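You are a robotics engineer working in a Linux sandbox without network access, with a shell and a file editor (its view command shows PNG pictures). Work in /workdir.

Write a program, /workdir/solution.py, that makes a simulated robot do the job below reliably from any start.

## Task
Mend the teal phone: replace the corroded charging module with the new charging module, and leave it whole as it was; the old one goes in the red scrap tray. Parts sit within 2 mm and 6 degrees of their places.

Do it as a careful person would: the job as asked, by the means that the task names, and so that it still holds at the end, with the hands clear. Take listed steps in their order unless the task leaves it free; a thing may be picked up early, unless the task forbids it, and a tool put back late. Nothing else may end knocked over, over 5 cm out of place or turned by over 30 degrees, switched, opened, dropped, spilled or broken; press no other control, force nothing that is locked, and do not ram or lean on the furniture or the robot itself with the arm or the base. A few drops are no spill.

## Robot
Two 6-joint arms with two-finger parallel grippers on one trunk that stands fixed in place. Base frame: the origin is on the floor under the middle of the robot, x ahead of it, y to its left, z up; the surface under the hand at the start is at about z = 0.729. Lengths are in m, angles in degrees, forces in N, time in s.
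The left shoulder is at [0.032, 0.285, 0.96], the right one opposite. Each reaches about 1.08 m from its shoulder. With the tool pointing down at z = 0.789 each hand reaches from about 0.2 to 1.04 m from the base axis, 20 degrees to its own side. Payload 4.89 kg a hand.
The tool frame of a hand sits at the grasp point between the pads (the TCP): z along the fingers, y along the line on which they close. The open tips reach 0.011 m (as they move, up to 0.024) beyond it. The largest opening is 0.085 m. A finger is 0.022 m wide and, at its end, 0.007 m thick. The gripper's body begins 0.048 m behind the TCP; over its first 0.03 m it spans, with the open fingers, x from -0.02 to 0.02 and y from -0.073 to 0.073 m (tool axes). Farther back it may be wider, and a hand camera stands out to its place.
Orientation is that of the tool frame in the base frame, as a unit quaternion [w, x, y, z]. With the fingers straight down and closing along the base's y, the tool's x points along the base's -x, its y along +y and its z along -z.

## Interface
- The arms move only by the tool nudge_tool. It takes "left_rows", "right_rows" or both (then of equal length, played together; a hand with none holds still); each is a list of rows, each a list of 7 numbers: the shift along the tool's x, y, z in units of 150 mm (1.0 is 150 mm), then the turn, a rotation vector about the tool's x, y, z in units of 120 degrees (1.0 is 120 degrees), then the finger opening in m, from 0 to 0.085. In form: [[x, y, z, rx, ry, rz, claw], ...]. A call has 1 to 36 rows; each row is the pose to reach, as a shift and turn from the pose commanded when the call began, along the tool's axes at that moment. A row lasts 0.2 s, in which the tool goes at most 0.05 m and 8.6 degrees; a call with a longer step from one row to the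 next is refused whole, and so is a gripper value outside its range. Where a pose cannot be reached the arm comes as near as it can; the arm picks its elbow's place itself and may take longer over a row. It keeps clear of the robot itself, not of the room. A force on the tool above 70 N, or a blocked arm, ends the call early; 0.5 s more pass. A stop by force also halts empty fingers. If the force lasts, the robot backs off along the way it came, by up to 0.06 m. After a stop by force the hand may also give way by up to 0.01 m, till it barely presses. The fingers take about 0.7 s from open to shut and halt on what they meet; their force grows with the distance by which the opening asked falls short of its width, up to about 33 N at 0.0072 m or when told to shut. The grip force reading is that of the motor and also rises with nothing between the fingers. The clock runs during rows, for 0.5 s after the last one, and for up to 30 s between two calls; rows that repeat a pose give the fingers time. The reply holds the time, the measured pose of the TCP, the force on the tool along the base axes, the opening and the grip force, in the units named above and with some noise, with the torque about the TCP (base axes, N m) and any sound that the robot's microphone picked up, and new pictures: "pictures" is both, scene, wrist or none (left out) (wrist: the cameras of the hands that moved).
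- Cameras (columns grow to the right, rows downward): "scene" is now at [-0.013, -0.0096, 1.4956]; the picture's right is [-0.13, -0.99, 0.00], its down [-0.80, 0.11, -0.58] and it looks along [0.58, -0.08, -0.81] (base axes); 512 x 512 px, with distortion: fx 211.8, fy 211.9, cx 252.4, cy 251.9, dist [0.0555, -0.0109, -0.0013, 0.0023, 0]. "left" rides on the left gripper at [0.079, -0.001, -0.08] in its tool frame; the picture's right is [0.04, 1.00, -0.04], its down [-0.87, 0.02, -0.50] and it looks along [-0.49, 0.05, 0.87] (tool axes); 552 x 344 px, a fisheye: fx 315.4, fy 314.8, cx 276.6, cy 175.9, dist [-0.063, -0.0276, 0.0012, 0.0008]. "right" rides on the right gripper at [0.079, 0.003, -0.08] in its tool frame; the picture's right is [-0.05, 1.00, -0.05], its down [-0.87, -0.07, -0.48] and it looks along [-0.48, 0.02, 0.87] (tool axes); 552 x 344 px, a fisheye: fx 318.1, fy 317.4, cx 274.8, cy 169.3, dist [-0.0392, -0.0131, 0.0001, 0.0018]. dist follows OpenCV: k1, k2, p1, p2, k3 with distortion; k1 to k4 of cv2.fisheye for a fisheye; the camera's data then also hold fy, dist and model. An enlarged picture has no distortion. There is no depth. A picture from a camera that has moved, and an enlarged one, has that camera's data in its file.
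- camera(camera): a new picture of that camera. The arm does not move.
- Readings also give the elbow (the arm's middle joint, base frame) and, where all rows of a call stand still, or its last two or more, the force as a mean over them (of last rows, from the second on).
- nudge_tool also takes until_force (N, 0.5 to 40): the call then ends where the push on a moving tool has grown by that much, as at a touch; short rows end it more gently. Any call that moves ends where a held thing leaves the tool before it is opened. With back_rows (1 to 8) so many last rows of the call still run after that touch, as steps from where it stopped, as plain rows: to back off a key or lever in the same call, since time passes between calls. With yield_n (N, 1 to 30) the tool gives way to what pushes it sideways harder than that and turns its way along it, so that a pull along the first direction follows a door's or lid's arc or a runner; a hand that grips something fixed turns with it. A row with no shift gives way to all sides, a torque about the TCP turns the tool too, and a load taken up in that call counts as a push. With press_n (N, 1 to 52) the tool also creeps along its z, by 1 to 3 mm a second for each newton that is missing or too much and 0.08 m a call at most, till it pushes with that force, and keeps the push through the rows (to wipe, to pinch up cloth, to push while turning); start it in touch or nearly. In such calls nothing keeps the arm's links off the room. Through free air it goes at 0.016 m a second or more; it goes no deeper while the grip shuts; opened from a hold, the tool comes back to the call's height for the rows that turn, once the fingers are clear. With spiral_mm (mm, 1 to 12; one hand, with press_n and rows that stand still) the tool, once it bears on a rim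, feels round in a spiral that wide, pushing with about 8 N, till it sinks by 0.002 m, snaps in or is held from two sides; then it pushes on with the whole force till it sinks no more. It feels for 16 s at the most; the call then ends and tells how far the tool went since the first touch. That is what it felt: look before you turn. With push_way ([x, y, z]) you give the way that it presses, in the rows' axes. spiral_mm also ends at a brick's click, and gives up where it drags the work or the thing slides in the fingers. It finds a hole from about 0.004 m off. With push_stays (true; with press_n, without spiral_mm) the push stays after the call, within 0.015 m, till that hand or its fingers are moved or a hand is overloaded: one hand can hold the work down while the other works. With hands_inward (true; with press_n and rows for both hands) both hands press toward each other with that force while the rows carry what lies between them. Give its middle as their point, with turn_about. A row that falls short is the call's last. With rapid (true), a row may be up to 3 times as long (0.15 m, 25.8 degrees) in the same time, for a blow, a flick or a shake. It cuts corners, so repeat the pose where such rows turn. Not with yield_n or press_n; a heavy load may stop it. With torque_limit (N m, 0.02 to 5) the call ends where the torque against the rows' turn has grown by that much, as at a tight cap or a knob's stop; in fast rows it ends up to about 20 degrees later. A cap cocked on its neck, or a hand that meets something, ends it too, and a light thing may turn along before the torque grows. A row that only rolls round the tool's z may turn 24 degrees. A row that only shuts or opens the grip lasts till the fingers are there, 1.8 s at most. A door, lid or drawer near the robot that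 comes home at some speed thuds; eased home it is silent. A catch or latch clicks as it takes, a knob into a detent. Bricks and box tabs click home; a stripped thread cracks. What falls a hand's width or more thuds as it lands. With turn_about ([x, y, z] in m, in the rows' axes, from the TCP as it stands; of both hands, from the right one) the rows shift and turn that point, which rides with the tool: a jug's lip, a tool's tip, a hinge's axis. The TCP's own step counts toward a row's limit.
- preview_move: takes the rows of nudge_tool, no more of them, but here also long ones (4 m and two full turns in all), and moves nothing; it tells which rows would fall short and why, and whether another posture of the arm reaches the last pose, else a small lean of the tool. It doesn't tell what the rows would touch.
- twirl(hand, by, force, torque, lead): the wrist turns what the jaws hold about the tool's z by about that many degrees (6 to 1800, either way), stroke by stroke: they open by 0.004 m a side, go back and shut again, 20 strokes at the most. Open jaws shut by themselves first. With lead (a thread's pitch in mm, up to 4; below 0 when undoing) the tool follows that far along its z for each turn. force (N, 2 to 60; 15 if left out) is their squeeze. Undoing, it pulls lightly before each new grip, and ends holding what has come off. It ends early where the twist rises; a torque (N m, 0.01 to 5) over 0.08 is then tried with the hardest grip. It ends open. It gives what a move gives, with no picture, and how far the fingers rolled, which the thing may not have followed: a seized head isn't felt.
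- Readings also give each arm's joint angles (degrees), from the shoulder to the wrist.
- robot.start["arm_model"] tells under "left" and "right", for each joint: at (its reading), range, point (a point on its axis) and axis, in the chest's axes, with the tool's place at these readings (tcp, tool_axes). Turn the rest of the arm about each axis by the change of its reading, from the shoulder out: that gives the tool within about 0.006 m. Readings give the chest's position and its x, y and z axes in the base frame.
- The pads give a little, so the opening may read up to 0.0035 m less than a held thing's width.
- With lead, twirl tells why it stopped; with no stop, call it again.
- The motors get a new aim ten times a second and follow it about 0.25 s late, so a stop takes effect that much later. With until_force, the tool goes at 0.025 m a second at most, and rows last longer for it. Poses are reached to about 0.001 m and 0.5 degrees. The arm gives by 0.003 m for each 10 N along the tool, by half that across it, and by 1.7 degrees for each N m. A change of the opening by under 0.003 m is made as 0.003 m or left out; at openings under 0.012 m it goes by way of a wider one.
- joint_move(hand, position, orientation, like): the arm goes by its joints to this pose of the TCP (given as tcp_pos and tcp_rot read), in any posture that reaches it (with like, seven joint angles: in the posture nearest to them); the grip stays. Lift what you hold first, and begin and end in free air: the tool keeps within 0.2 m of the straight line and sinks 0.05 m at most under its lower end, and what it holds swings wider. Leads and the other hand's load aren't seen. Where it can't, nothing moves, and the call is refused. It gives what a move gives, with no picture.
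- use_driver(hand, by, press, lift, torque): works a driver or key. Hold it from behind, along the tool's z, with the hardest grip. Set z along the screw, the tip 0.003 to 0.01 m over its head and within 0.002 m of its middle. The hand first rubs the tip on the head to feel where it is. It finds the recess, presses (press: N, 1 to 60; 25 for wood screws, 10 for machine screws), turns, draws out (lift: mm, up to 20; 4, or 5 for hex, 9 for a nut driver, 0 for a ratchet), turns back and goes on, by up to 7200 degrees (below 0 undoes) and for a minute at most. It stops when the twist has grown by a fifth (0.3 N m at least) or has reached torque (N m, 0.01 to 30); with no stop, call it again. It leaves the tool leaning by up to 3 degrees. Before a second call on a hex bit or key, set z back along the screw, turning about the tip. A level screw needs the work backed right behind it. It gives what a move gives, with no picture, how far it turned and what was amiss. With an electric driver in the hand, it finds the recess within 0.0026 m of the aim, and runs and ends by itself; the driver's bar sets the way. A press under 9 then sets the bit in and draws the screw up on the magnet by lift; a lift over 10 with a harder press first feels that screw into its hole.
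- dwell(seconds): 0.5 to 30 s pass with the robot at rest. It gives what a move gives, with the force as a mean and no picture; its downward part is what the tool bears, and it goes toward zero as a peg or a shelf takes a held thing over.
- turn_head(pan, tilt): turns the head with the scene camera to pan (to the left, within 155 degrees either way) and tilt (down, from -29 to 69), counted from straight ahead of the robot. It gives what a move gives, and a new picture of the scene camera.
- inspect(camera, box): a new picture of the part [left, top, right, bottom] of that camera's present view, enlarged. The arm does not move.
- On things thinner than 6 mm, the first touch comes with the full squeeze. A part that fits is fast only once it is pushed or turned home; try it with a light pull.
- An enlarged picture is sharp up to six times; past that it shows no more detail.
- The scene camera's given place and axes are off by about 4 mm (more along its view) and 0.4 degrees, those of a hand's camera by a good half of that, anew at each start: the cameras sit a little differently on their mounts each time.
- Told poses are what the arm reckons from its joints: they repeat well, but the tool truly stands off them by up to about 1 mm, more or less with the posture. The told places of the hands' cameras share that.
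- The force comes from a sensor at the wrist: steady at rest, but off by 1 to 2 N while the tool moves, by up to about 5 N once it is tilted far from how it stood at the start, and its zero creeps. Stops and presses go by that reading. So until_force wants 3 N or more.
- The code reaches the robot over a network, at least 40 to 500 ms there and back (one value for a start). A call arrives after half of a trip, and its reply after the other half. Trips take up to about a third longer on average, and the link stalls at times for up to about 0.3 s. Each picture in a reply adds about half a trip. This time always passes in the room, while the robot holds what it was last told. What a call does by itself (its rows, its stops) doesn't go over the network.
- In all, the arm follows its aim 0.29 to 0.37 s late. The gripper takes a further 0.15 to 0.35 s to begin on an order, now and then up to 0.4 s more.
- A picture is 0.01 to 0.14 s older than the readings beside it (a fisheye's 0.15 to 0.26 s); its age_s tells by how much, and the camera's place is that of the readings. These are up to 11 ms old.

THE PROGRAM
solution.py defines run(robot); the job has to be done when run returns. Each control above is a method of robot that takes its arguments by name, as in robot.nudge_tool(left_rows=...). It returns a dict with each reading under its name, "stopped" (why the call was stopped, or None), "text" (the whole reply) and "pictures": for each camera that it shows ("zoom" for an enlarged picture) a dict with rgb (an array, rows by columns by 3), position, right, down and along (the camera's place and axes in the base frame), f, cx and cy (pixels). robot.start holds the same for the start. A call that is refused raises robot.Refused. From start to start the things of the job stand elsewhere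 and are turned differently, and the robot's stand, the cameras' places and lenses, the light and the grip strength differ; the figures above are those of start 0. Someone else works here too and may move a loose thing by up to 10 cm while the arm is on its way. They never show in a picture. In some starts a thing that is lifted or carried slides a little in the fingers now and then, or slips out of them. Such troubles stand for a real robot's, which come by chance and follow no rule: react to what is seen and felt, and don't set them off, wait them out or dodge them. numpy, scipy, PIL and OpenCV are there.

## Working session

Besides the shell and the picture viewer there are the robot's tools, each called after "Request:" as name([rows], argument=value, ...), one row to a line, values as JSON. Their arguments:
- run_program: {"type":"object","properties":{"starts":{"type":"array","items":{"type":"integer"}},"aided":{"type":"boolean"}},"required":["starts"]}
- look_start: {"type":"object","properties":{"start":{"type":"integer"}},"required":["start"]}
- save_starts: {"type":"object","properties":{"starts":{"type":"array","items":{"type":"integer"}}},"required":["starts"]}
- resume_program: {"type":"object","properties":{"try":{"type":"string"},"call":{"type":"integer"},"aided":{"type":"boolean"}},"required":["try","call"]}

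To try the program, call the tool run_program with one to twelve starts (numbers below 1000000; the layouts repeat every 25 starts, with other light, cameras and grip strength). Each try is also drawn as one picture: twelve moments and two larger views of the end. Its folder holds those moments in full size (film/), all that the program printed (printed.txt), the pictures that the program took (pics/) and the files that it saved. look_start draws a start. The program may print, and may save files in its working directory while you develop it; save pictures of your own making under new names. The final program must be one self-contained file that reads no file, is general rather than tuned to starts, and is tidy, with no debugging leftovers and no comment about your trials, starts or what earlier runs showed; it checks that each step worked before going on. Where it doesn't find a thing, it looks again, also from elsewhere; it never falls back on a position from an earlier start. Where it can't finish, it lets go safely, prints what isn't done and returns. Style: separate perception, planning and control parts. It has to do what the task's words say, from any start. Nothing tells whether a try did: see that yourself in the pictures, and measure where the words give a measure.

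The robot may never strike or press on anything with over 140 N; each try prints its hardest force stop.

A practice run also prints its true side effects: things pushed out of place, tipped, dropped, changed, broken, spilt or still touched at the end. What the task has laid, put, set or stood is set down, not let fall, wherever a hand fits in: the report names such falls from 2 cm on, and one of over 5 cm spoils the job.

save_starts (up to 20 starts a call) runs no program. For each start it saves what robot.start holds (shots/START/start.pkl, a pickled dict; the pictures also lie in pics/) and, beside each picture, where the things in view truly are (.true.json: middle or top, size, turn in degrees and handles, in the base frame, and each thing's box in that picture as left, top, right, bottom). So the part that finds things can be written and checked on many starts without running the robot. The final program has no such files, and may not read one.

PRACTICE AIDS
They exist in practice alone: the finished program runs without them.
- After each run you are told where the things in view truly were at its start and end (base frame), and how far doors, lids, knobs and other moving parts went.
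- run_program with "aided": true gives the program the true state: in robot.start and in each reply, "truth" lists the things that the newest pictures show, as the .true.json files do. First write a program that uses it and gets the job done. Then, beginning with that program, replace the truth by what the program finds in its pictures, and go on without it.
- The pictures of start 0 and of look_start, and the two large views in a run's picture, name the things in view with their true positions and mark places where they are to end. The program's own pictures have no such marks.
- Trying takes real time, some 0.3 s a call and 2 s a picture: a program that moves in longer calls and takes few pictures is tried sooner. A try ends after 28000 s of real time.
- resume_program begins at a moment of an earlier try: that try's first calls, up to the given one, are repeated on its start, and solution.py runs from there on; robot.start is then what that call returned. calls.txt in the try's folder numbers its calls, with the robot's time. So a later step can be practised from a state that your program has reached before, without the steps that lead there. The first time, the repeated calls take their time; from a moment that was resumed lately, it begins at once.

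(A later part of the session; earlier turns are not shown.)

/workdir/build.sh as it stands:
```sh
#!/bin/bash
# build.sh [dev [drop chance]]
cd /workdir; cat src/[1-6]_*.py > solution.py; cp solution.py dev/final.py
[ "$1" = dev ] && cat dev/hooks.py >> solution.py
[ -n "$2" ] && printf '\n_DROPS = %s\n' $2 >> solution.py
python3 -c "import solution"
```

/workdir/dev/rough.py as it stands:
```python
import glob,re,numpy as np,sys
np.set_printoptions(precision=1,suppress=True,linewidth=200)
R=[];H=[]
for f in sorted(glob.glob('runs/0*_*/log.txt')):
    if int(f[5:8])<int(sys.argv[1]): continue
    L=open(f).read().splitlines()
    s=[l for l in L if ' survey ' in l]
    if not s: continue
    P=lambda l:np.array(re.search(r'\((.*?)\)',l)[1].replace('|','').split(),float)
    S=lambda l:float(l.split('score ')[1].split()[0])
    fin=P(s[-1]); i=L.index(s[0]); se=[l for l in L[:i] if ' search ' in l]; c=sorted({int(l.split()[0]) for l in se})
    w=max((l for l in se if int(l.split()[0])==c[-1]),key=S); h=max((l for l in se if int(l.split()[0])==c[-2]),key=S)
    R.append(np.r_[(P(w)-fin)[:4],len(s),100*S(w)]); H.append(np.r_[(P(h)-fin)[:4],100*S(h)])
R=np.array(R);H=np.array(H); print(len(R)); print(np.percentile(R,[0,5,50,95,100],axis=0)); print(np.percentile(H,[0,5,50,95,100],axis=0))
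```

```bash
cd /workdir && for r in runs/051_*; do echo "== $r"; cat $r/printed.txt | head -20; grep -c snap $r/log.txt; done; cat dev/hooks.py | head -120
```

```text
== runs/051_start112
The phone is mended and the corroded module lies in the scrap tray.
5
== runs/051_start114
The phone is mended and the corroded module lies in the scrap tray.
5
== runs/051_start136
The phone is mended and the corroded module lies in the scrap tray.
5
== runs/051_start137
Trying again: stopped in row 7 (left hand): the held thing left the tool; the commanded pose is now the measured one
Trying again: stopped in row 5 (left hand): the held thing left the tool; the commanded pose is now the measured one
Trying again: stopped in row 9 (left hand): the held thing left the tool; the commanded pose is now the measured one
The phone is mended and the corroded module lies in the scrap tray.
5
== runs/051_start139
Trying again: stopped in row 4 (left hand): the held thing left the tool; the commanded pose is now the measured one
The phone is mended and the corroded module lies in the scrap tray.
5
== runs/051_start154
The phone is mended and the corroded module lies in the scrap tray.
5
== runs/051_start156
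The phone is mended and the corroded module lies in the scrap tray.
5
== runs/051_start157
Trying again: stopped in row 9 (right hand): the held thing left the tool; the commanded pose is now the measured one
Trying again: the corroded module has shifted in the fingers
Trying again: stopped in row 8 (right hand): the held thing left the tool; the commanded pose is now the measured one
The phone is mended and the corroded module lies in the scrap tray.
5
== runs/051_start158
Trying again: the fingers do not get down beside the back cover
The phone is mended and the corroded module lies in the scrap tray.
5
== runs/051_start213
The phone is mended and the corroded module lies in the scrap tray.
5


# ---------------- development hooks
import pickle as _pk, time as _tm, traceback as _tb, builtins as _bi
np.set_printoptions(precision=2, suppress=True, linewidth=220)
_S = dict(t=0, call=0, pic=0, truth={}, rep=None, calls=[])
_TN = {"back cover": "teal back cover", "battery": "flat battery", "speaker box": "speaker box", "link strip": "link strip",
       "corroded module": "corroded charging module", "new module": "charging module"}
_TN.update({'overturned ' + k: v for k, v in list(_TN.items())})
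def _log(*a):
    with open('log.txt', 'a') as f: _bi.print('%3d %5.1f' % (_S['call'], _S['t']), *a, file=f)
def print(*a):
    _log('PRINT', *a); _bi.print(*[str(x)[:150] for x in a])
def _ps(T):
    e = Rotation.from_matrix(T[:3, :3]).as_euler('ZYX', degrees=True)
    return '(%.1f %.1f %.1f | %.1f %.1f %.1f)' % (*(T[:3, 3] * 1000), *e)
class _Robot:
    def __init__(s, r):
        s._r = r; s.start = r.start; s.Refused = r.Refused
    def __getattr__(s, n):
        def f(**k):
            if n == 'nudge_tool' and _S.get('drop') and len(k.get(_S['rep'].hand.side + '_rows', ())) > 6: r = _drop(s._r, k[_S['rep'].hand.side + '_rows'])
            else: r = getattr(s._r, n)(**k)
            _S['call'] += 1; _S['t'] = r.get('time', _S['t'])
            for t in r.get('truth', []): _S['truth'][t['name']] = (t, _S['call'])
            if n == 'inspect': _S['pic'] += 1
            c = dict(r); c['pictures'] = {a: {x: (y if x != 'rgb' else y.shape) for x, y in b.items()} for a, b in r.get('pictures', {}).items()}
            _S['calls'].append((n, k, c))
            return r
        return f
_DROPS = 0
def _drop(robot, rows):
    _S['drop'] = 0; rng = _S['rng']; h = _S['rep'].hand; b = _S['rep'].bench
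    P = np.array([apply(inv(b.phone) @ h.aim @ h.TOOL_AXES, np.array(r[:3]) * 0.15) for r in rows])
    near = [i for i in range(1, len(rows) - 1) if abs(P[i, 0]) < 0.16 and abs(P[i, 1]) < 0.24] or [2]
    i = max(int(rng.choice(near)) - 2, 0)
    rows = [list(r[:6]) + [min(r[6] + 0.014, 0.085) if n >= i else r[6]] for n, r in enumerate(rows[:i + 4])]
    r = robot.nudge_tool(**{h.side + '_rows': rows}); t = r['text']
    r = robot.nudge_tool(**{h.side + '_rows': [[0] * 6 + [h.opening]] * 3}); r['stopped'] = 'TEST DROP: the held thing left the tool'
    _log('  DROP', _S['rep'].held.name, [l for l in t.splitlines() if l.startswith('heard')])
    return r
def _maybe_drop(s, target):
    rng = _S.setdefault('rng', np.random.default_rng(int(s.bench.phone[0, 3] * 1e9) + int(_tm.time())))
    key = (s.held.name, _S.get('step'))
    if key not in _S.setdefault('dropped', set()) and rng.random() < _DROPS: _S['drop'] = 1
    _S['dropped'].add(key)
def _wrap(owner, name, after=None, before=None):
    g = globals(); old = getattr(owner, name) if owner else g[name]
    def new(*a, **k):
        if before: before(*a, **k)
        r = old(*a, **k)
        if after: after(r, *a, **k)
        return r
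    setattr(owner, name, new) if owner else g.__setitem__(name, new)
def _rel(T):
    b = _S['rep'].scout.bench
    return _ps(inv(b.phone) @ T) if b else _ps(T)
def _play_after(r, h, poses, **o):
    tip = h.pose @ pose((0, 0, -finger_reach(h.width)))
    snd = [l for l in _S['calls'][-1][2]['text'].splitlines() if l.startswith(('heard', 'stops so'))]
    _log('    mv' + 'L' * (h.side == 'left'), 'F' if o else ' ', 'tip', _rel(tip), 'err', (h.aim[:3, 3] - h.pose[:3, 3]) * 1000, 'w %.1f/%.1f g %.0f' % (h.width * 1000, h.opening * 1000, _S['calls'][-1][2][h.side + '_grasp_force']), 'f', h.force, *snd, (r or '')[28:70])
_wrap(Hand, '_play', _play_after)
_wrap(Camera, 'look', lambda v, *a: setattr(v, 'id', _S['pic']))
def _name(shape):
    b = _S['rep'].scout.bench
    return next((p for p, s in b.shapes.items() if s is shape), None) if b else None
def _fit_after(r, views, shape, guess, *a, **k):
    p = _name(shape); b = _S['rep'].scout.bench; tr = ''
    if p and _TN[p.name] in _S['truth']:
        t, c = _S['truth'][_TN[p.name]]
        mid = apply(r.pose, [(shape.points[:, 0].max() + shape.points[:, 0].min()) / 2, 0, -shape.height / 2])
        tr = 'vs truth%s %s yaw %.1f tilt %d' % ('' if c == _S['call'] else '(old)', (mid - t['centre']) * 1000, wrap(yaw_of(r.pose) - t['yaw'] - 90), t['tilt'])
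    _log('  fit', p.name if p else '', [v.id for v in views], 'score %.2f' % r.score, 'seat', _ps(inv(b.seat(p)) @ r.pose) if p else '', 'chg', _ps(inv(guess) @ r.pose), tr)
_wrap(None, 'fit', _fit_after)
_wrap(None, 'search', lambda r, v, sh, *a, **k: _log('  search', getattr(_name(sh), 'name', ''), v.id, 'score %.2f' % r.score, _ps(r.pose)))
_wrap(None, 'find_tray', lambda r, v, *a: _log('  tray', v.id, 'score %.2f' % r.score, _ps(r.pose), [_S['truth'].get('red scrap tray', [{}])[0].get(k) for k in ('centre', 'yaw')]))
_wrap(None, 'survey_holder', lambda r, m, g: _log('  survey', len(m), _ps(r[0]), 'scale %.4f' % r[1], 'cam', _ps(r[2]), 'miss %.3f' % r[3]))
_wrap(None, 'balance_white', lambda r, v, p: _log('  balance', v.camera.name, v.camera.balance, 'light %.0f' % v.light))
_wrap(Repair, '__init__', lambda r, s, rb: _S.__setitem__('rep', s))
_wrap(Scout, 'touch_off', lambda r, s, p, sc: _log('  touch_off %.2f' % ((r[2, 3] - p[2, 3]) * 1000), _S['truth'].get('phone body', [None])[0]))
for _n in ('take_out', 'scrap', 'put_in', 'grasp', 'carry', 'lower', 'press_home', 'seek', 'hunt', 'let_go', 'turn_over', 'rake'):
    _wrap(Repair if hasattr(Repair, _n) else Scout, _n, None, lambda s, *a, _n=_n, **k: _log(('== ' if _n in ('take_out', 'scrap', 'put_in', 'loosen') else ' -') + _n, *[x.name for x in a if isinstance(x, Part)]))
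for _n in ('take_out', 'scrap', 'put_in'): _wrap(Repair, _n, None, lambda *a, _n=_n: _S.__setitem__('step', _n))
_wrap(Repair, 'carry', lambda *a: _S.__setitem__('drop', 0), _maybe_drop)
_wrap(Repair, 'lower', lambda r, *a: _log('  rest %.1f' % (r * 1000)))
_wrap(Repair, 'feel_top', lambda r, *a: _log('  proud %.1f' % (r * 1000)))
_wrap(Scout, 'in_fingers', lambda r, s, p, g: _log('  slide', p.name, _ps(inv(g) @ r) if r is not None else None))
_wrap(None, 'screws_near', lambda r, v, p: _log('  screws', v.id, len(p), len(r[0])))
_wrap(Scout, 'newcomer', lambda r, s, p: _log('  newcomer', p.name, _S['pic'], None if r is None else _ps(r), _S['truth'].get(_TN[p.name], [{}])[0].get('centre')))
_FORCE = {}      # phone x in cm -> (side, how far the phone is made to seem)
def _chosen(r, s):
    p = s.scout.bench.phone[:3, 3]; key = min(_FORCE, key=lambda k: np.hypot(*(np.array(k) - p[:2])), default=None)
    if key is not None and np.hypot(*(np.array(key) - p[:2])) < 0.03:
        side, far = _FORCE[key]
        if s.hand.side != side: s.hand, s.helper = s.helper, s.hand; s.scout.hand = s.hand
        if far:
            d = far - s.hand.arm.stretch(np.array(key)); Arm.SPAN -= d; globals()['UPRIGHT_REACH'] -= d
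    _log('  hand', s.hand.side, 'phone %.3f tray %.3f span %.3f' % (s.hand.arm.stretch(p), s.hand.arm.stretch(s.scout.bench.tray[:3, 3]), Arm.SPAN))
_wrap(Repair, 'choose_hand', _chosen)
_wrap(Repair, 'grasp', lambda r, s, *a: _log('  hold', s.hold))
_wrap(Bench, 'move_phone', None, lambda b, mv: _log('  follow', _ps(inv(b.phone) @ mv @ b.phone), '%.2f' % yaw_of(mv)))
_run = run
def run(robot):
    t0 = _tm.time()
    try:
        _run(_Robot(robot))
    except Exception:
        _log(_tb.format_exc()); _bi.print(_tb.format_exc()[-400:])
    st = dict(robot.start); st['pictures'] = {a: {x: (y if x != 'rgb' else y.shape) for x, y in b.items()} for a, b in st['pictures'].items()}
    _pk.dump((st, _S['calls']), open('calls.pkl', 'wb'))
    _log('real %.0f s cpu %.0f s pics %d' % (_tm.time() - t0, _tm.process_time(), _S['pic']))
```

```bash
cd /workdir && grep -n "do not get down" -B14 -A6 runs/051_start158/log.txt | cut -c1-220
```

```text
435-259 500.9   proud 0.3
436-260 501.9     mv   tip (-0.9 -0.0 20.4 | 0.3 0.2 -0.3) err [-0.05 -0.11 -0.2 ] w 0.0/0.0 g 24 f [-0.1 -1.4  0.3] 
437-260 501.9 == put_in back cover
438-261 503.0     mv   tip (-0.9 -0.1 36.0 | 0.2 0.0 -0.3) err [ 0.05 -0.01 -0.02] w 0.0/0.0 g 25 f [ 0.3 -1.   0.2] 
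439-262 507.6     mv   tip (-0.5 25.5 80.7 | 85.5 0.0 -0.3) err [ 0.77 -0.35 -0.02] w 12.0/12.0 g 0 f [ 0.5 -1.2  0.6] 
440-263 507.6   screws 46 4 4
441-263 507.6   follow (-0.0 -0.0 0.0 | 0.0 0.0 0.0) 0.00
442-264 513.1     mv   tip (-256.1 41.3 30.3 | 0.1 -0.1 -0.1) err [0.05 0.3  0.2 ] w 77.5/77.4 g 0 f [-0.1 -1.6  0.1] 
443-265 513.1   fit back cover [47] score 0.89 seat (-256.2 41.8 -29.0 | -0.0 0.4 0.1) chg (-0.2 0.2 0.4 | 0.0 0.2 0.1) 
444-265 513.1  -grasp back cover
445-266 515.5     mv   tip (-256.0 41.3 27.4 | 0.1 -0.1 -0.1) err [-0.24  0.39  0.2 ] w 68.4/68.4 g 0 f [ 0.1 -1.6  0. ] 
446-267 518.5     mv F tip (-256.4 41.3 -11.5 | 0.1 0.0 -0.1) err [0.06 0.49 0.09] w 68.4/68.4 g 0 f [ 0.4 -1.3  1.4] 
447-268 520.4     mv F tip (-256.6 41.3 -16.1 | 0.1 0.0 -0.1) err [0.26 0.59 0.  ] w 68.4/68.4 g 0 f [-0.1 -1.4  2.1] ): the force on the tool changed by as muc
448-269 521.7     mv F tip (-256.6 41.4 -16.1 | 0.1 0.0 0.0) err [0.26 0.49 0.  ] w 68.4/68.4 g 0 f [ 0.1 -1.8  1.2] ): the force on the tool changed by as muc
449:269 521.7 PRINT Trying again: the fingers do not get down beside the back cover
450-269 521.7  -let_go
451-270 523.2     mv   tip (-256.5 41.5 -16.1 | 0.1 -0.1 -0.1) err [0.26 0.39 0.  ] w 68.4/68.4 g 0 f [ 0.1 -1.4  1.1] 
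452-271 524.6     mv   tip (-256.2 41.5 3.8 | 0.1 -0.1 -0.1) err [-0.3 -0.1  0.1] w 68.4/68.4 g 0 f [ 0.7 -1.   0.6] 
453-271 524.6 == put_in back cover
454-272 525.8     mv   tip (-256.7 41.2 43.2 | 0.1 -0.1 -0.1) err [0.1  0.3  0.18] w 68.4/68.4 g 0 f [ 0.2 -0.7  0.2] 
455-273 531.2     mv   tip (0.5 25.3 80.1 | 85.1 0.2 0.1) err [-0.43 -0.55  0.58] w 12.5/12.0 g 0 f [ 0.3 -1.4  0.2] 
```

```bash
cd /workdir && sed -n 455,500p runs/051_start158/log.txt | cut -c1-200; grep -h "snap" runs/051_*/log.txt | cut -c1-170 | head -20
```

```text
273 531.2     mv   tip (0.5 25.3 80.1 | 85.1 0.2 0.1) err [-0.43 -0.55  0.58] w 12.5/12.0 g 0 f [ 0.3 -1.4  0.2] 
274 531.2   screws 48 4 4
274 531.2   follow (-0.0 -0.0 0.0 | 0.0 0.0 0.0) 0.00
275 536.6     mv   tip (-290.5 42.2 30.4 | -0.2 0.2 0.1) err [ 0.11 -0.3   0.1 ] w 77.5/77.4 g 0 f [ 0.5 -1.3  0.5] 
276 536.6   fit back cover [49] score 0.00 seat (-256.2 41.8 -29.0 | -0.0 0.0 0.0) chg (0.0 0.0 0.0 | -0.0 0.0 0.0) 
276 536.6  -hunt back cover
276 536.6  -seek back cover
277 539.4     mv   tip (-330.8 42.1 91.9 | -0.2 0.2 0.1) err [ 0.43 -0.21  0.29] w 85.3/85.0 g 0 f [-0.2 -1.2 -0.3] 
278 539.4   search back cover 50 score 0.42 (439.2 -9.1 735.6 | 20.0 0.0 0.0)
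278 539.4   search back cover 50 score 0.42 (431.2 -13.1 746.8 | 20.0 0.0 0.0)
278 539.4   search back cover 50 score 0.40 (422.3 -17.3 759.3 | 20.0 0.0 0.0)
278 539.4   search back cover 50 score 0.33 (417.5 -25.7 769.2 | 15.0 0.0 0.0)
278 539.4   fit back cover [50] score 0.65 seat (-218.2 99.9 -26.0 | 2.7 2.2 0.4) chg (-0.5 -1.2 2.2 | -3.1 2.2 0.4) 
278 539.4   fit back cover [50] score 0.46 seat (-219.4 100.6 -26.0 | 3.6 15.7 -4.6) chg (-2.3 -0.5 1.5 | -2.1 -4.3 -3.9) 
278 539.4   fit back cover [50] score 0.39 seat (-215.8 101.5 -32.4 | 2.1 -8.6 -8.5) chg (0.5 0.1 -4.7 | -3.8 11.4 -9.8) 
278 539.4   fit back cover [50] score 0.55 seat (-217.4 101.6 -28.8 | 2.4 -0.3 11.5) chg (0.5 0.1 -0.6 | -3.1 -1.4 -8.5) 
278 539.4   fit back cover [50] score 0.43 seat (-217.9 101.5 -30.0 | 2.7 0.5 -16.5) chg (0.0 0.9 -1.6 | -2.8 1.6 3.5) 
278 539.4   fit back cover [50] score 0.59 seat (-223.0 99.4 -20.4 | 2.8 1.1 0.4) chg (3.5 -0.3 -3.3 | -3.0 1.1 0.4) 
278 539.4   fit back cover [50] score 0.53 seat (-223.0 99.6 -24.9 | 4.0 21.2 0.7) chg (6.0 -0.1 -6.1 | -1.7 1.2 1.3) 
278 539.4   fit back cover [50] score 0.42 seat (-227.2 99.7 -16.6 | 1.1 -26.0 -4.5) chg (-0.4 0.4 0.7 | -4.2 -6.1 -6.1) 
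278 539.4   fit back cover [50] score 0.45 seat (-221.2 100.0 -23.4 | 2.3 -0.9 19.8) chg (5.4 -2.0 -5.9 | -2.9 -2.1 -0.2) 
278 539.4   fit back cover [50] score 0.25 seat (-226.5 100.3 -18.1 | 6.4 1.6 -17.3) chg (0.2 1.3 -0.6 | 1.1 1.3 2.7) 
278 539.4   fit back cover [50] score 0.59 seat (-239.1 97.6 -3.6 | 3.0 7.0 0.3) chg (-2.8 0.5 1.0 | -2.8 7.0 0.3) 
278 539.4   fit back cover [50] score 0.38 seat (-235.8 97.7 2.8 | 3.4 12.3 -1.6) chg (-2.1 0.2 7.1 | -2.3 -7.7 -0.8) 
278 539.4   fit back cover [50] score 0.45 seat (-233.4 98.4 -5.0 | 1.2 -24.6 -1.9) chg (2.6 0.6 -1.4 | -4.2 -4.7 -3.5) 
278 539.4   fit back cover [50] score 0.22 seat (-238.2 97.9 -3.9 | 5.0 2.1 17.9) chg (-1.9 0.8 0.4 | -1.4 1.7 -2.1) 
278 539.4   fit back cover [50] score 0.22 seat (-230.8 99.9 -11.2 | 7.0 1.7 -18.8) chg (5.6 4.1 -5.6 | 1.7 1.2 1.2) 
278 539.4   fit back cover [50] score 0.31 seat (-245.6 89.8 4.1 | 2.4 9.4 0.1) chg (-2.7 -0.6 -1.2 | 1.6 9.4 0.1) 
278 539.4   fit back cover [50] score 0.22 seat (-244.1 88.7 10.8 | -3.3 16.2 -6.8) chg (-3.1 -1.7 4.8 | -3.9 -3.7 -5.4) 
278 539.4   fit back cover [50] score 0.19 seat (-246.0 90.6 9.2 | 1.0 -17.9 -1.0) chg (-1.6 0.2 4.7 | 0.2 2.1 -0.9) 
278 539.4   fit back cover [50] score 0.00 seat (-242.9 90.4 5.3 | 0.8 0.0 20.0) chg (0.0 -0.0 0.0 | 0.0 0.0 0.0) 
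278 539.4   fit back cover [50] score 0.21 seat (-241.3 93.1 4.0 | 2.9 0.4 -15.9) chg (1.7 2.9 -0.3 | 2.1 -0.3 4.1) 
278 539.4   fit back cover [50] score 0.65 seat (-218.1 100.0 -26.1 | 2.7 2.2 0.2) chg (0.1 0.0 -0.1 | -0.0 -0.0 -0.1) 
278 539.4   fit back cover [50] score 0.76 seat (-221.3 99.6 -25.2 | 3.7 15.0 1.2) chg (-3.2 -0.2 0.1 | 0.9 2.8 0.6) 
278 539.4   fit back cover [50] score 0.42 seat (-223.4 100.2 -18.9 | 2.4 -7.1 -6.6) chg (-4.1 0.6 7.7 | -0.3 0.7 -7.1) 
278 539.4   fit back cover [50] score 0.91 seat (-213.6 102.9 -30.7 | 2.3 -2.2 0.2) chg (4.9 1.9 -4.9 | 0.4 -4.4 -10.2) 
278 539.4   fit back cover [50] score 0.65 seat (-218.2 99.9 -26.0 | 2.7 2.1 0.4) chg (0.0 -0.0 0.0 | -0.1 -0.1 10.0) 
279 542.6     mv   tip (-247.8 101.6 30.0 | 2.4 -0.2 -0.1) err [-0.23 -0.13  0.4 ] w 77.2/77.4 g 0 f [ 0.1 -2.1  0. ] 
280 542.6   fit back cover [50, 51] score 0.80 seat (-215.0 102.3 -29.1 | 2.6 -0.3 0.3) chg (-1.4 -0.6 1.7 | 0.3 1.9 0.1) 
280 542.6   fit back cover [50, 51] score 0.56 seat (-213.6 103.0 -33.5 | 4.0 11.5 1.6) chg (0.3 0.0 -2.8 | 1.6 3.7 1.1) 
280 542.6   fit back cover [50, 51] score 0.80 seat (-215.0 102.3 -29.1 | 2.6 -0.3 0.3) chg (-1.1 -0.6 1.9 | 0.3 11.9 0.1) 
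280 542.6   fit back cover [50, 51] score 0.80 seat (-215.0 102.3 -29.1 | 2.6 -0.3 0.3) chg (-1.4 -0.3 1.7 | -0.1 1.9 -9.9) 
280 542.6   fit back cover [50, 51] score 0.79 seat (-215.0 102.3 -29.1 | 2.6 -0.3 0.2) chg (-1.4 -0.8 1.5 | 0.6 1.8 10.0) 
280 542.6   fit back cover [51] score 0.97 seat (-215.0 102.3 -29.1 | 2.5 0.2 0.0) chg (-0.0 -0.0 0.0 | -0.0 0.5 -0.3) 
280 542.6  -grasp back cover
281 544.9     mv   tip (-249.2 100.8 27.3 | 2.4 -0.2 -0.1) err [ 0.1 -0.   0.3] w 68.4/68.4 g 0 f [ 0.2 -2.1 -0.1] 
158 292.6     mvL   tip (-52.6 0.1 5.8 | 0.0 -0.2 -0.0) err [-0.64  0.34 -6.8 ] w 0.0/0.0 g 31 f [-0.4  0.  15.2] heard: snap 
190 347.1     mvL   tip (-1.2 -0.1 2.3 | -0.1 0.0 -0.1) err [-0.12  0.39 -6.4 ] w 0.0/0.0 g 30 f [-3.1  1.4 16.7] heard: snap 
224 403.9     mvL   tip (-52.3 0.1 10.2 | 0.0 -0.3 -0.0) err [ -0.99   0.34 -10.6 ] w 0.0/0.0 g 31 f [-2.4 -0.1 27. ] heard: snap 
256 459.1     mvL   tip (-1.1 -0.2 10.1 | -0.1 -0.1 -0.1) err [-0.81  0.56 -6.79] w 0.0/0.0 g 31 f [-2.4  1.3 17.9] heard: snap 
290 517.3     mvL   tip (-0.1 -0.6 11.9 | 0.2 -0.3 -0.1) err [ -0.76   0.42 -10.3 ] w 0.0/0.0 g 31 f [-2.9  2.7 24.6] heard: snap 
161 312.6     mvL   tip (-49.3 0.3 5.2 | 0.2 -0.2 -0.5) err [ -1.68   0.73 -12.5 ] w 0.0/0.0 g 26 f [-2.2 -0.1 27.7] heard: snap 
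191 369.1     mvL   tip (-0.4 0.2 2.3 | -0.1 -0.1 -0.0) err [-0.22 -0.26 -2.69] w 0.0/0.0 g 27 f [-2.3  0.5  7.1] heard: snap 
225 429.0     mvL   tip (-48.9 0.1 9.3 | 0.2 -0.2 -0.4) err [ -1.4    0.58 -10.4 ] w 0.0/0.0 g 28 f [-2.4 -1.7 22.2] heard: snap 
257 486.8     mvL   tip (-0.3 -0.5 9.4 | 0.1 -0.1 -0.2) err [-1.1   0.42 -6.7 ] w 0.0/0.0 g 27 f [-1.2 -1.7 14.3] heard: snap 
290 545.7     mvL   tip (-0.1 -0.4 11.0 | -0.0 -0.0 0.1) err [-0.43  0.18 -8.  ] w 0.0/0.0 g 27 f [-2.7  0.  18.1] heard: snap 
158 316.4     mvL   tip (-49.9 0.3 5.4 | 0.1 -0.0 0.0) err [-0.28 -0.21 -6.59] w 0.0/0.0 g 27 f [-2.8  2.  14.9] heard: snap 
190 375.3     mvL   tip (-0.3 -0.4 2.2 | 0.2 -0.4 0.3) err [-0.54  0.68 -4.39] w 0.0/0.0 g 26 f [-1.9  1.  10.8] heard: snap 
224 437.1     mvL   tip (-49.3 0.1 9.4 | 0.1 -0.0 0.0) err [-0.07  0.08 -8.51] w 0.0/0.0 g 27 f [-3.   1.6 18.5] heard: snap 
256 497.2     mvL   tip (-0.8 -0.1 9.5 | 0.1 -0.1 -0.1) err [-0.51  0.32 -6.79] w 0.0/0.0 g 27 f [-2.5 -0.3 13. ] heard: snap 
291 560.9     mvL   tip (-0.2 -0.1 11.3 | 0.3 -0.4 0.2) err [ -1.45   0.52 -12.4 ] w 0.0/0.0 g 28 f [-2.9  0.7 23.5] heard: snap 
215 430.4     mvL   tip (-52.4 -0.2 5.5 | 0.2 -0.2 -0.0) err [ -0.96   0.5  -10.2 ] w 0.0/0.0 g 20 f [-3.4 -0.5 24.8] heard: snap 
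245 487.4     mvL   tip (-0.5 -0.5 2.5 | -0.0 -0.1 0.3) err [-0.56  0.58 -2.6 ] w 0.0/0.0 g 20 f [-1.2 -0.3  7.3] heard: snap 
278 548.6     mvL   tip (-52.3 0.5 10.1 | 0.1 -0.1 -0.1) err [-0.38  0.15 -8.41] w 0.0/0.0 g 20 f [-3.4  0.2 21.9] heard: snap 
309 607.0     mvL   tip (-1.0 0.3 10.1 | -0.3 -0.1 -0.0) err [-0.37  0.01 -4.7 ] w 0.0/0.0 g 20 f [-2.2  0.8 12.6] heard: snap 
343 670.2     mvL   tip (0.3 -0.1 12.1 | -0.1 -0.4 0.1) err [ -0.94   0.7  -10.4 ] w 0.0/0.0 g 20 f [-2.8  1.1 23. ] heard: snap 
```

```bash
cd /workdir && ./build.sh dev 0.7 && tail -2 solution.py && grep -h "  hand " runs/051_*/log.txt
```

```text
_DROPS = 0.7
  6   9.6   hand left phone 0.641 tray 0.786 span 0.800
  6   9.0   hand left phone 0.675 tray 0.851 span 0.800
  6  10.0   hand left phone 0.800 tray 0.968 span 0.800
  6   9.8   hand left phone 0.644 tray 0.789 span 0.800
  6   9.0   hand left phone 0.682 tray 0.854 span 0.800
  6   9.5   hand right phone 0.725 tray 0.624 span 0.800
  6   9.3   hand right phone 0.723 tray 0.687 span 0.800
  6   9.2   hand right phone 0.678 tray 0.591 span 0.800
  6   9.6   hand right phone 0.712 tray 0.645 span 0.800
  6   9.5   hand left phone 0.848 tray 1.003 span 0.800
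```

Request:
run_program(starts=[161,162,164,238,186,187])

```text
start 161: the program ran to its end; ended at 1135 s after 546 calls; force stops 0; side effects: none; picture: runs/052_start161/film.png
truly, at the start (base frame, m): phone body middle [0.789, 0.096, 0.759], turned -104.0 degrees; charging module middle [0.758, -0.031, 0.746], turned -92.0 degrees; teal back cover middle [0.789, 0.096, 0.762], turned -104.0 degrees; scrap top [0.853, -0.117, 0.741], turned 21.0 degrees; red scrap tray middle [0.853, -0.117, 0.747], turned 21.0 degrees; phone holder middle [0.789, 0.096, 0.746], turned -104.0 degrees; port repair parts board middle [0.822, 0.098, 0.737], turned -89.0 degrees
truly, at the end (base frame, m): phone body middle [0.79, 0.096, 0.759], turned -104.0 degrees; charging module middle [0.746, 0.107, 0.759], turned -104.0 degrees; teal back cover middle [0.79, 0.096, 0.762], turned -104.0 degrees; corroded charging module middle [0.858, -0.114, 0.743], turned -62.0 degrees; scrap top [0.853, -0.117, 0.741], turned 21.0 degrees
Trying again: TEST DROP: the held thing left the tool
Trying again: TEST DROP: the held thing left the tool
Trying again: TEST DROP: the held thing left the tool
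Trying again: TEST DROP: the held thing left the tool
Trying again: the fingers did not close on the link strip
Trying again: TEST DROP: the held thing left the tool
Trying again: the fingers do not get down beside the new module
Trying again: TEST DROP: the held thing left the tool
Trying again: TEST DROP: the held thing left the tool
Trying again: TEST DROP: the held thing left the tool
Trying again: the battery is not to be seen
The phone is mended and the corroded module lies in the scrap tray.

start 162: the program ran to its end; ended at 958 s after 489 calls; force stops 0; side effects: none; picture: runs/052_start162/film.png
truly, at the start (base frame, m): phone body middle [0.63, 0.115, 0.756], turned -79.0 degrees; charging module middle [0.578, -0.009, 0.742], turned -90.0 degrees; teal back cover middle [0.63, 0.115, 0.759], turned -79.0 degrees; scrap top [0.662, -0.089, 0.736], turned -91.0 degrees; red scrap tray middle [0.662, -0.089, 0.742], turned -91.0 degrees; port repair leaflet middle [0.9, 0.142, 0.857], turned -87.0 degrees; port repair parts board middle [0.635, 0.124, 0.732], turned -86.0 degrees; phone holder middle [0.63, 0.115, 0.742], turned -79.0 degrees
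truly, at the end (base frame, m): phone body middle [0.63, 0.116, 0.756], turned -80.0 degrees; charging module middle [0.583, 0.107, 0.756], turned -80.0 degrees; teal back cover middle [0.63, 0.116, 0.759], turned -80.0 degrees; corroded charging module middle [0.656, -0.069, 0.739], turned -164.0 degrees; scrap top [0.663, -0.089, 0.736], turned -91.0 degrees
Trying again: TEST DROP: the held thing left the tool
Trying again: TEST DROP: the held thing left the tool
Trying again: TEST DROP: the held thing left the tool
Trying again: TEST DROP: the held thing left the tool
Trying again: stopped in row 6 (left hand): the held thing left the tool; the commanded pose is now the measured one
Trying again: TEST DROP: the held thing left the tool
Trying again: TEST DROP: the held thing left the tool
Trying again: TEST DROP: the held thing left the tool
The phone is mended and the corroded module lies in the scrap tray.

start 164: the program ran to its end; ended at 914 s after 449 calls; force stops 0; side effects: none; picture: runs/052_start164/film.png
truly, at the start (base frame, m): phone body middle [0.676, 0.157, 0.767], turned -66.0 degrees; charging module middle [0.635, 0.001, 0.755], turned -93.0 degrees; teal back cover middle [0.676, 0.157, 0.771], turned -66.0 degrees; scrap top [0.73, -0.085, 0.75], turned 154.0 degrees; red scrap tray middle [0.73, -0.085, 0.756], turned 154.0 degrees; port repair parts board middle [0.688, 0.138, 0.746], turned -83.0 degrees; phone holder middle [0.676, 0.157, 0.755], turned -66.0 degrees
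truly, at the end (base frame, m): phone body middle [0.676, 0.157, 0.767], turned -66.0 degrees; charging module middle [0.635, 0.139, 0.768], turned -66.0 degrees; teal back cover middle [0.676, 0.157, 0.771], turned -66.0 degrees; corroded charging module middle [0.734, -0.09, 0.752], turned -120.0 degrees; scrap top [0.731, -0.085, 0.75], turned 154.0 degrees
Trying again: TEST DROP: the held thing left the tool
Trying again: TEST DROP: the held thing left the tool
Trying again: the fingers do not get down beside the link strip
Trying again: TEST DROP: the held thing left the tool
Trying again: TEST DROP: the held thing left the tool
Trying again: TEST DROP: the held thing left the tool
Trying again: TEST DROP: the held thing left the tool
The phone is mended and the corroded module lies in the scrap tray.

start 238: the program ran to its end; ended at 1183 s after 582 calls; force stops 0; side effects: none; picture: runs/052_start238/film.png
truly, at the start (base frame, m): phone body middle [0.868, 0.13, 0.754], turned -94.0 degrees; charging module middle [0.846, -0.008, 0.743], turned -85.0 degrees; teal back cover middle [0.868, 0.13, 0.757], turned -94.0 degrees; scrap top [0.926, -0.091, 0.737], turned -103.0 degrees; red scrap tray middle [0.926, -0.091, 0.742], turned -103.0 degrees
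truly, at the end (base frame, m): phone body middle [0.868, 0.13, 0.754], turned -94.0 degrees; charging module middle [0.824, 0.133, 0.755], turned -93.0 degrees; teal back cover middle [0.868, 0.13, 0.757], turned -94.0 degrees; corroded charging module middle [0.926, -0.099, 0.739], turned 124.0 degrees; scrap top [0.922, -0.094, 0.737], turned -102.0 degrees
Trying again: TEST DROP: the held thing left the tool
Trying again: the fingers do not get down beside the battery
Trying again: TEST DROP: the held thing left the tool
Trying again: TEST DROP: the held thing left the tool
Trying again: the fingers do not get down beside the overturned link strip
Trying again: TEST DROP: the held thing left the tool
Trying again: the fingers do not get down beside the corroded module
Trying again: the fingers do not get down beside the corroded module
Trying again: the fingers do not get down beside the corroded module
Trying again: stopped in row 5 (left hand): the held thing left the tool; the commanded pose is now the measured one
Trying again: stopped in row 3 (left hand): the held thing left the tool; the commanded pose is now the measured one
Trying again: TEST DROP: the held thing left the tool
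Trying again: TEST DROP: the held thing left the tool
Trying again: stopped in row 9 (left hand): the held thing left the tool; the commanded pose is now the measured one
The phone is mended and the corroded module lies in the scrap tray.

start 186: the program ran to its end; ended at 968 s after 500 calls; force stops 0; side effects: none; picture: runs/052_start186/film.png
truly, at the start (base frame, m): phone body middle [0.789, 0.096, 0.759], turned -104.0 degrees; charging module middle [0.758, -0.031, 0.746], turned -92.0 degrees; teal back cover middle [0.789, 0.096, 0.762], turned -104.0 degrees; scrap top [0.853, -0.117, 0.741], turned 21.0 degrees; red scrap tray middle [0.853, -0.117, 0.747], turned 21.0 degrees; phone holder middle [0.789, 0.096, 0.746], turned -104.0 degrees
truly, at the end (base frame, m): phone body middle [0.789, 0.097, 0.759], turned -104.0 degrees; charging module middle [0.746, 0.107, 0.759], turned -104.0 degrees; teal back cover middle [0.789, 0.097, 0.762], turned -104.0 degrees; corroded charging module middle [0.859, -0.113, 0.743], turned -62.0 degrees; scrap top [0.853, -0.117, 0.741], turned 21.0 degrees
Trying again: TEST DROP: the held thing left the tool
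Trying again: TEST DROP: the held thing left the tool
Trying again: TEST DROP: the held thing left the tool
Trying again: TEST DROP: the held thing left the tool
Trying again: TEST DROP: the held thing left the tool
Trying again: TEST DROP: the held thing left the tool
Trying again: TEST DROP: the held thing left the tool
The phone is mended and the corroded module lies in the scrap tray.

start 187: the program ran to its end; ended at 1015 s after 456 calls; force stops 0; side effects: none; picture: runs/052_start187/film.png
truly, at the start (base frame, m): phone body middle [0.63, 0.115, 0.756], turned -79.0 degrees; charging module middle [0.578, -0.009, 0.742], turned -90.0 degrees; teal back cover middle [0.63, 0.115, 0.759], turned -79.0 degrees; scrap top [0.662, -0.089, 0.736], turned -91.0 degrees; red scrap tray middle [0.662, -0.089, 0.742], turned -91.0 degrees; phone holder middle [0.63, 0.115, 0.742], turned -79.0 degrees; port repair parts board middle [0.635, 0.124, 0.732], turned -86.0 degrees; port repair leaflet middle [0.9, 0.142, 0.857], turned -87.0 degrees
truly, at the end (base frame, m): phone body middle [0.63, 0.115, 0.756], turned -80.0 degrees; charging module middle [0.584, 0.107, 0.756], turned -79.0 degrees; teal back cover middle [0.63, 0.115, 0.759], turned -79.0 degrees; corroded charging module middle [0.658, -0.096, 0.739], turned 175.0 degrees; scrap top [0.663, -0.089, 0.736], turned -91.0 degrees
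Trying again: TEST DROP: the held thing left the tool
Trying again: TEST DROP: the held thing left the tool
Trying again: TEST DROP: the held thing left the tool
Trying again: TEST DROP: the held thing left the tool
Trying again: TEST DROP: the held thing left the tool
Trying again: the fingers do not get down beside the battery
Trying again: the fingers do not get down beside the battery
Trying again: TEST DROP: the held thing left the tool
The phone is mended and the corroded module lies in the scrap tray.
```

```bash
cd /workdir && grep -n "turn_over" runs/052_*/log.txt; python3 dev/rough.py 052 2>&1 | tail -30; grep -c snap runs/052_*/log.txt
```

```text
runs/052_start162/log.txt:738:296 592.0  -turn_over overturned speaker box
runs/052_start186/log.txt:585:193 390.5  -turn_over overturned link strip
runs/052_start238/log.txt:412:160 337.9  -turn_over overturned link strip
runs/052_start238/log.txt:429:171 358.5  -turn_over overturned link strip
6
[[ -1.9   0.1 -25.8  -1.    4.   48. ]
 [ -1.7   0.2 -22.7  -0.8   4.   48. ]
 [  1.4   2.1 -10.2   0.2   4.   53. ]
 [  2.3   6.2   4.3   1.6   4.   53.8]
 [  2.4   6.9   7.8   1.6   4.   54. ]]
[[-7.  -5.7 -8.8 -1.4 45. ]
 [-6.4 -5.2 -6.5 -1.3 45.8]
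 [-2.5  1.4  4.4 -0.8 49. ]
 [ 3.1  4.9  7.3  0.5 55. ]
 [ 3.2  5.3  7.8  0.9 56. ]]
runs/052_start161/log.txt:5
runs/052_start162/log.txt:5
runs/052_start164/log.txt:5
runs/052_start186/log.txt:5
runs/052_start187/log.txt:5
runs/052_start238/log.txt:5
```

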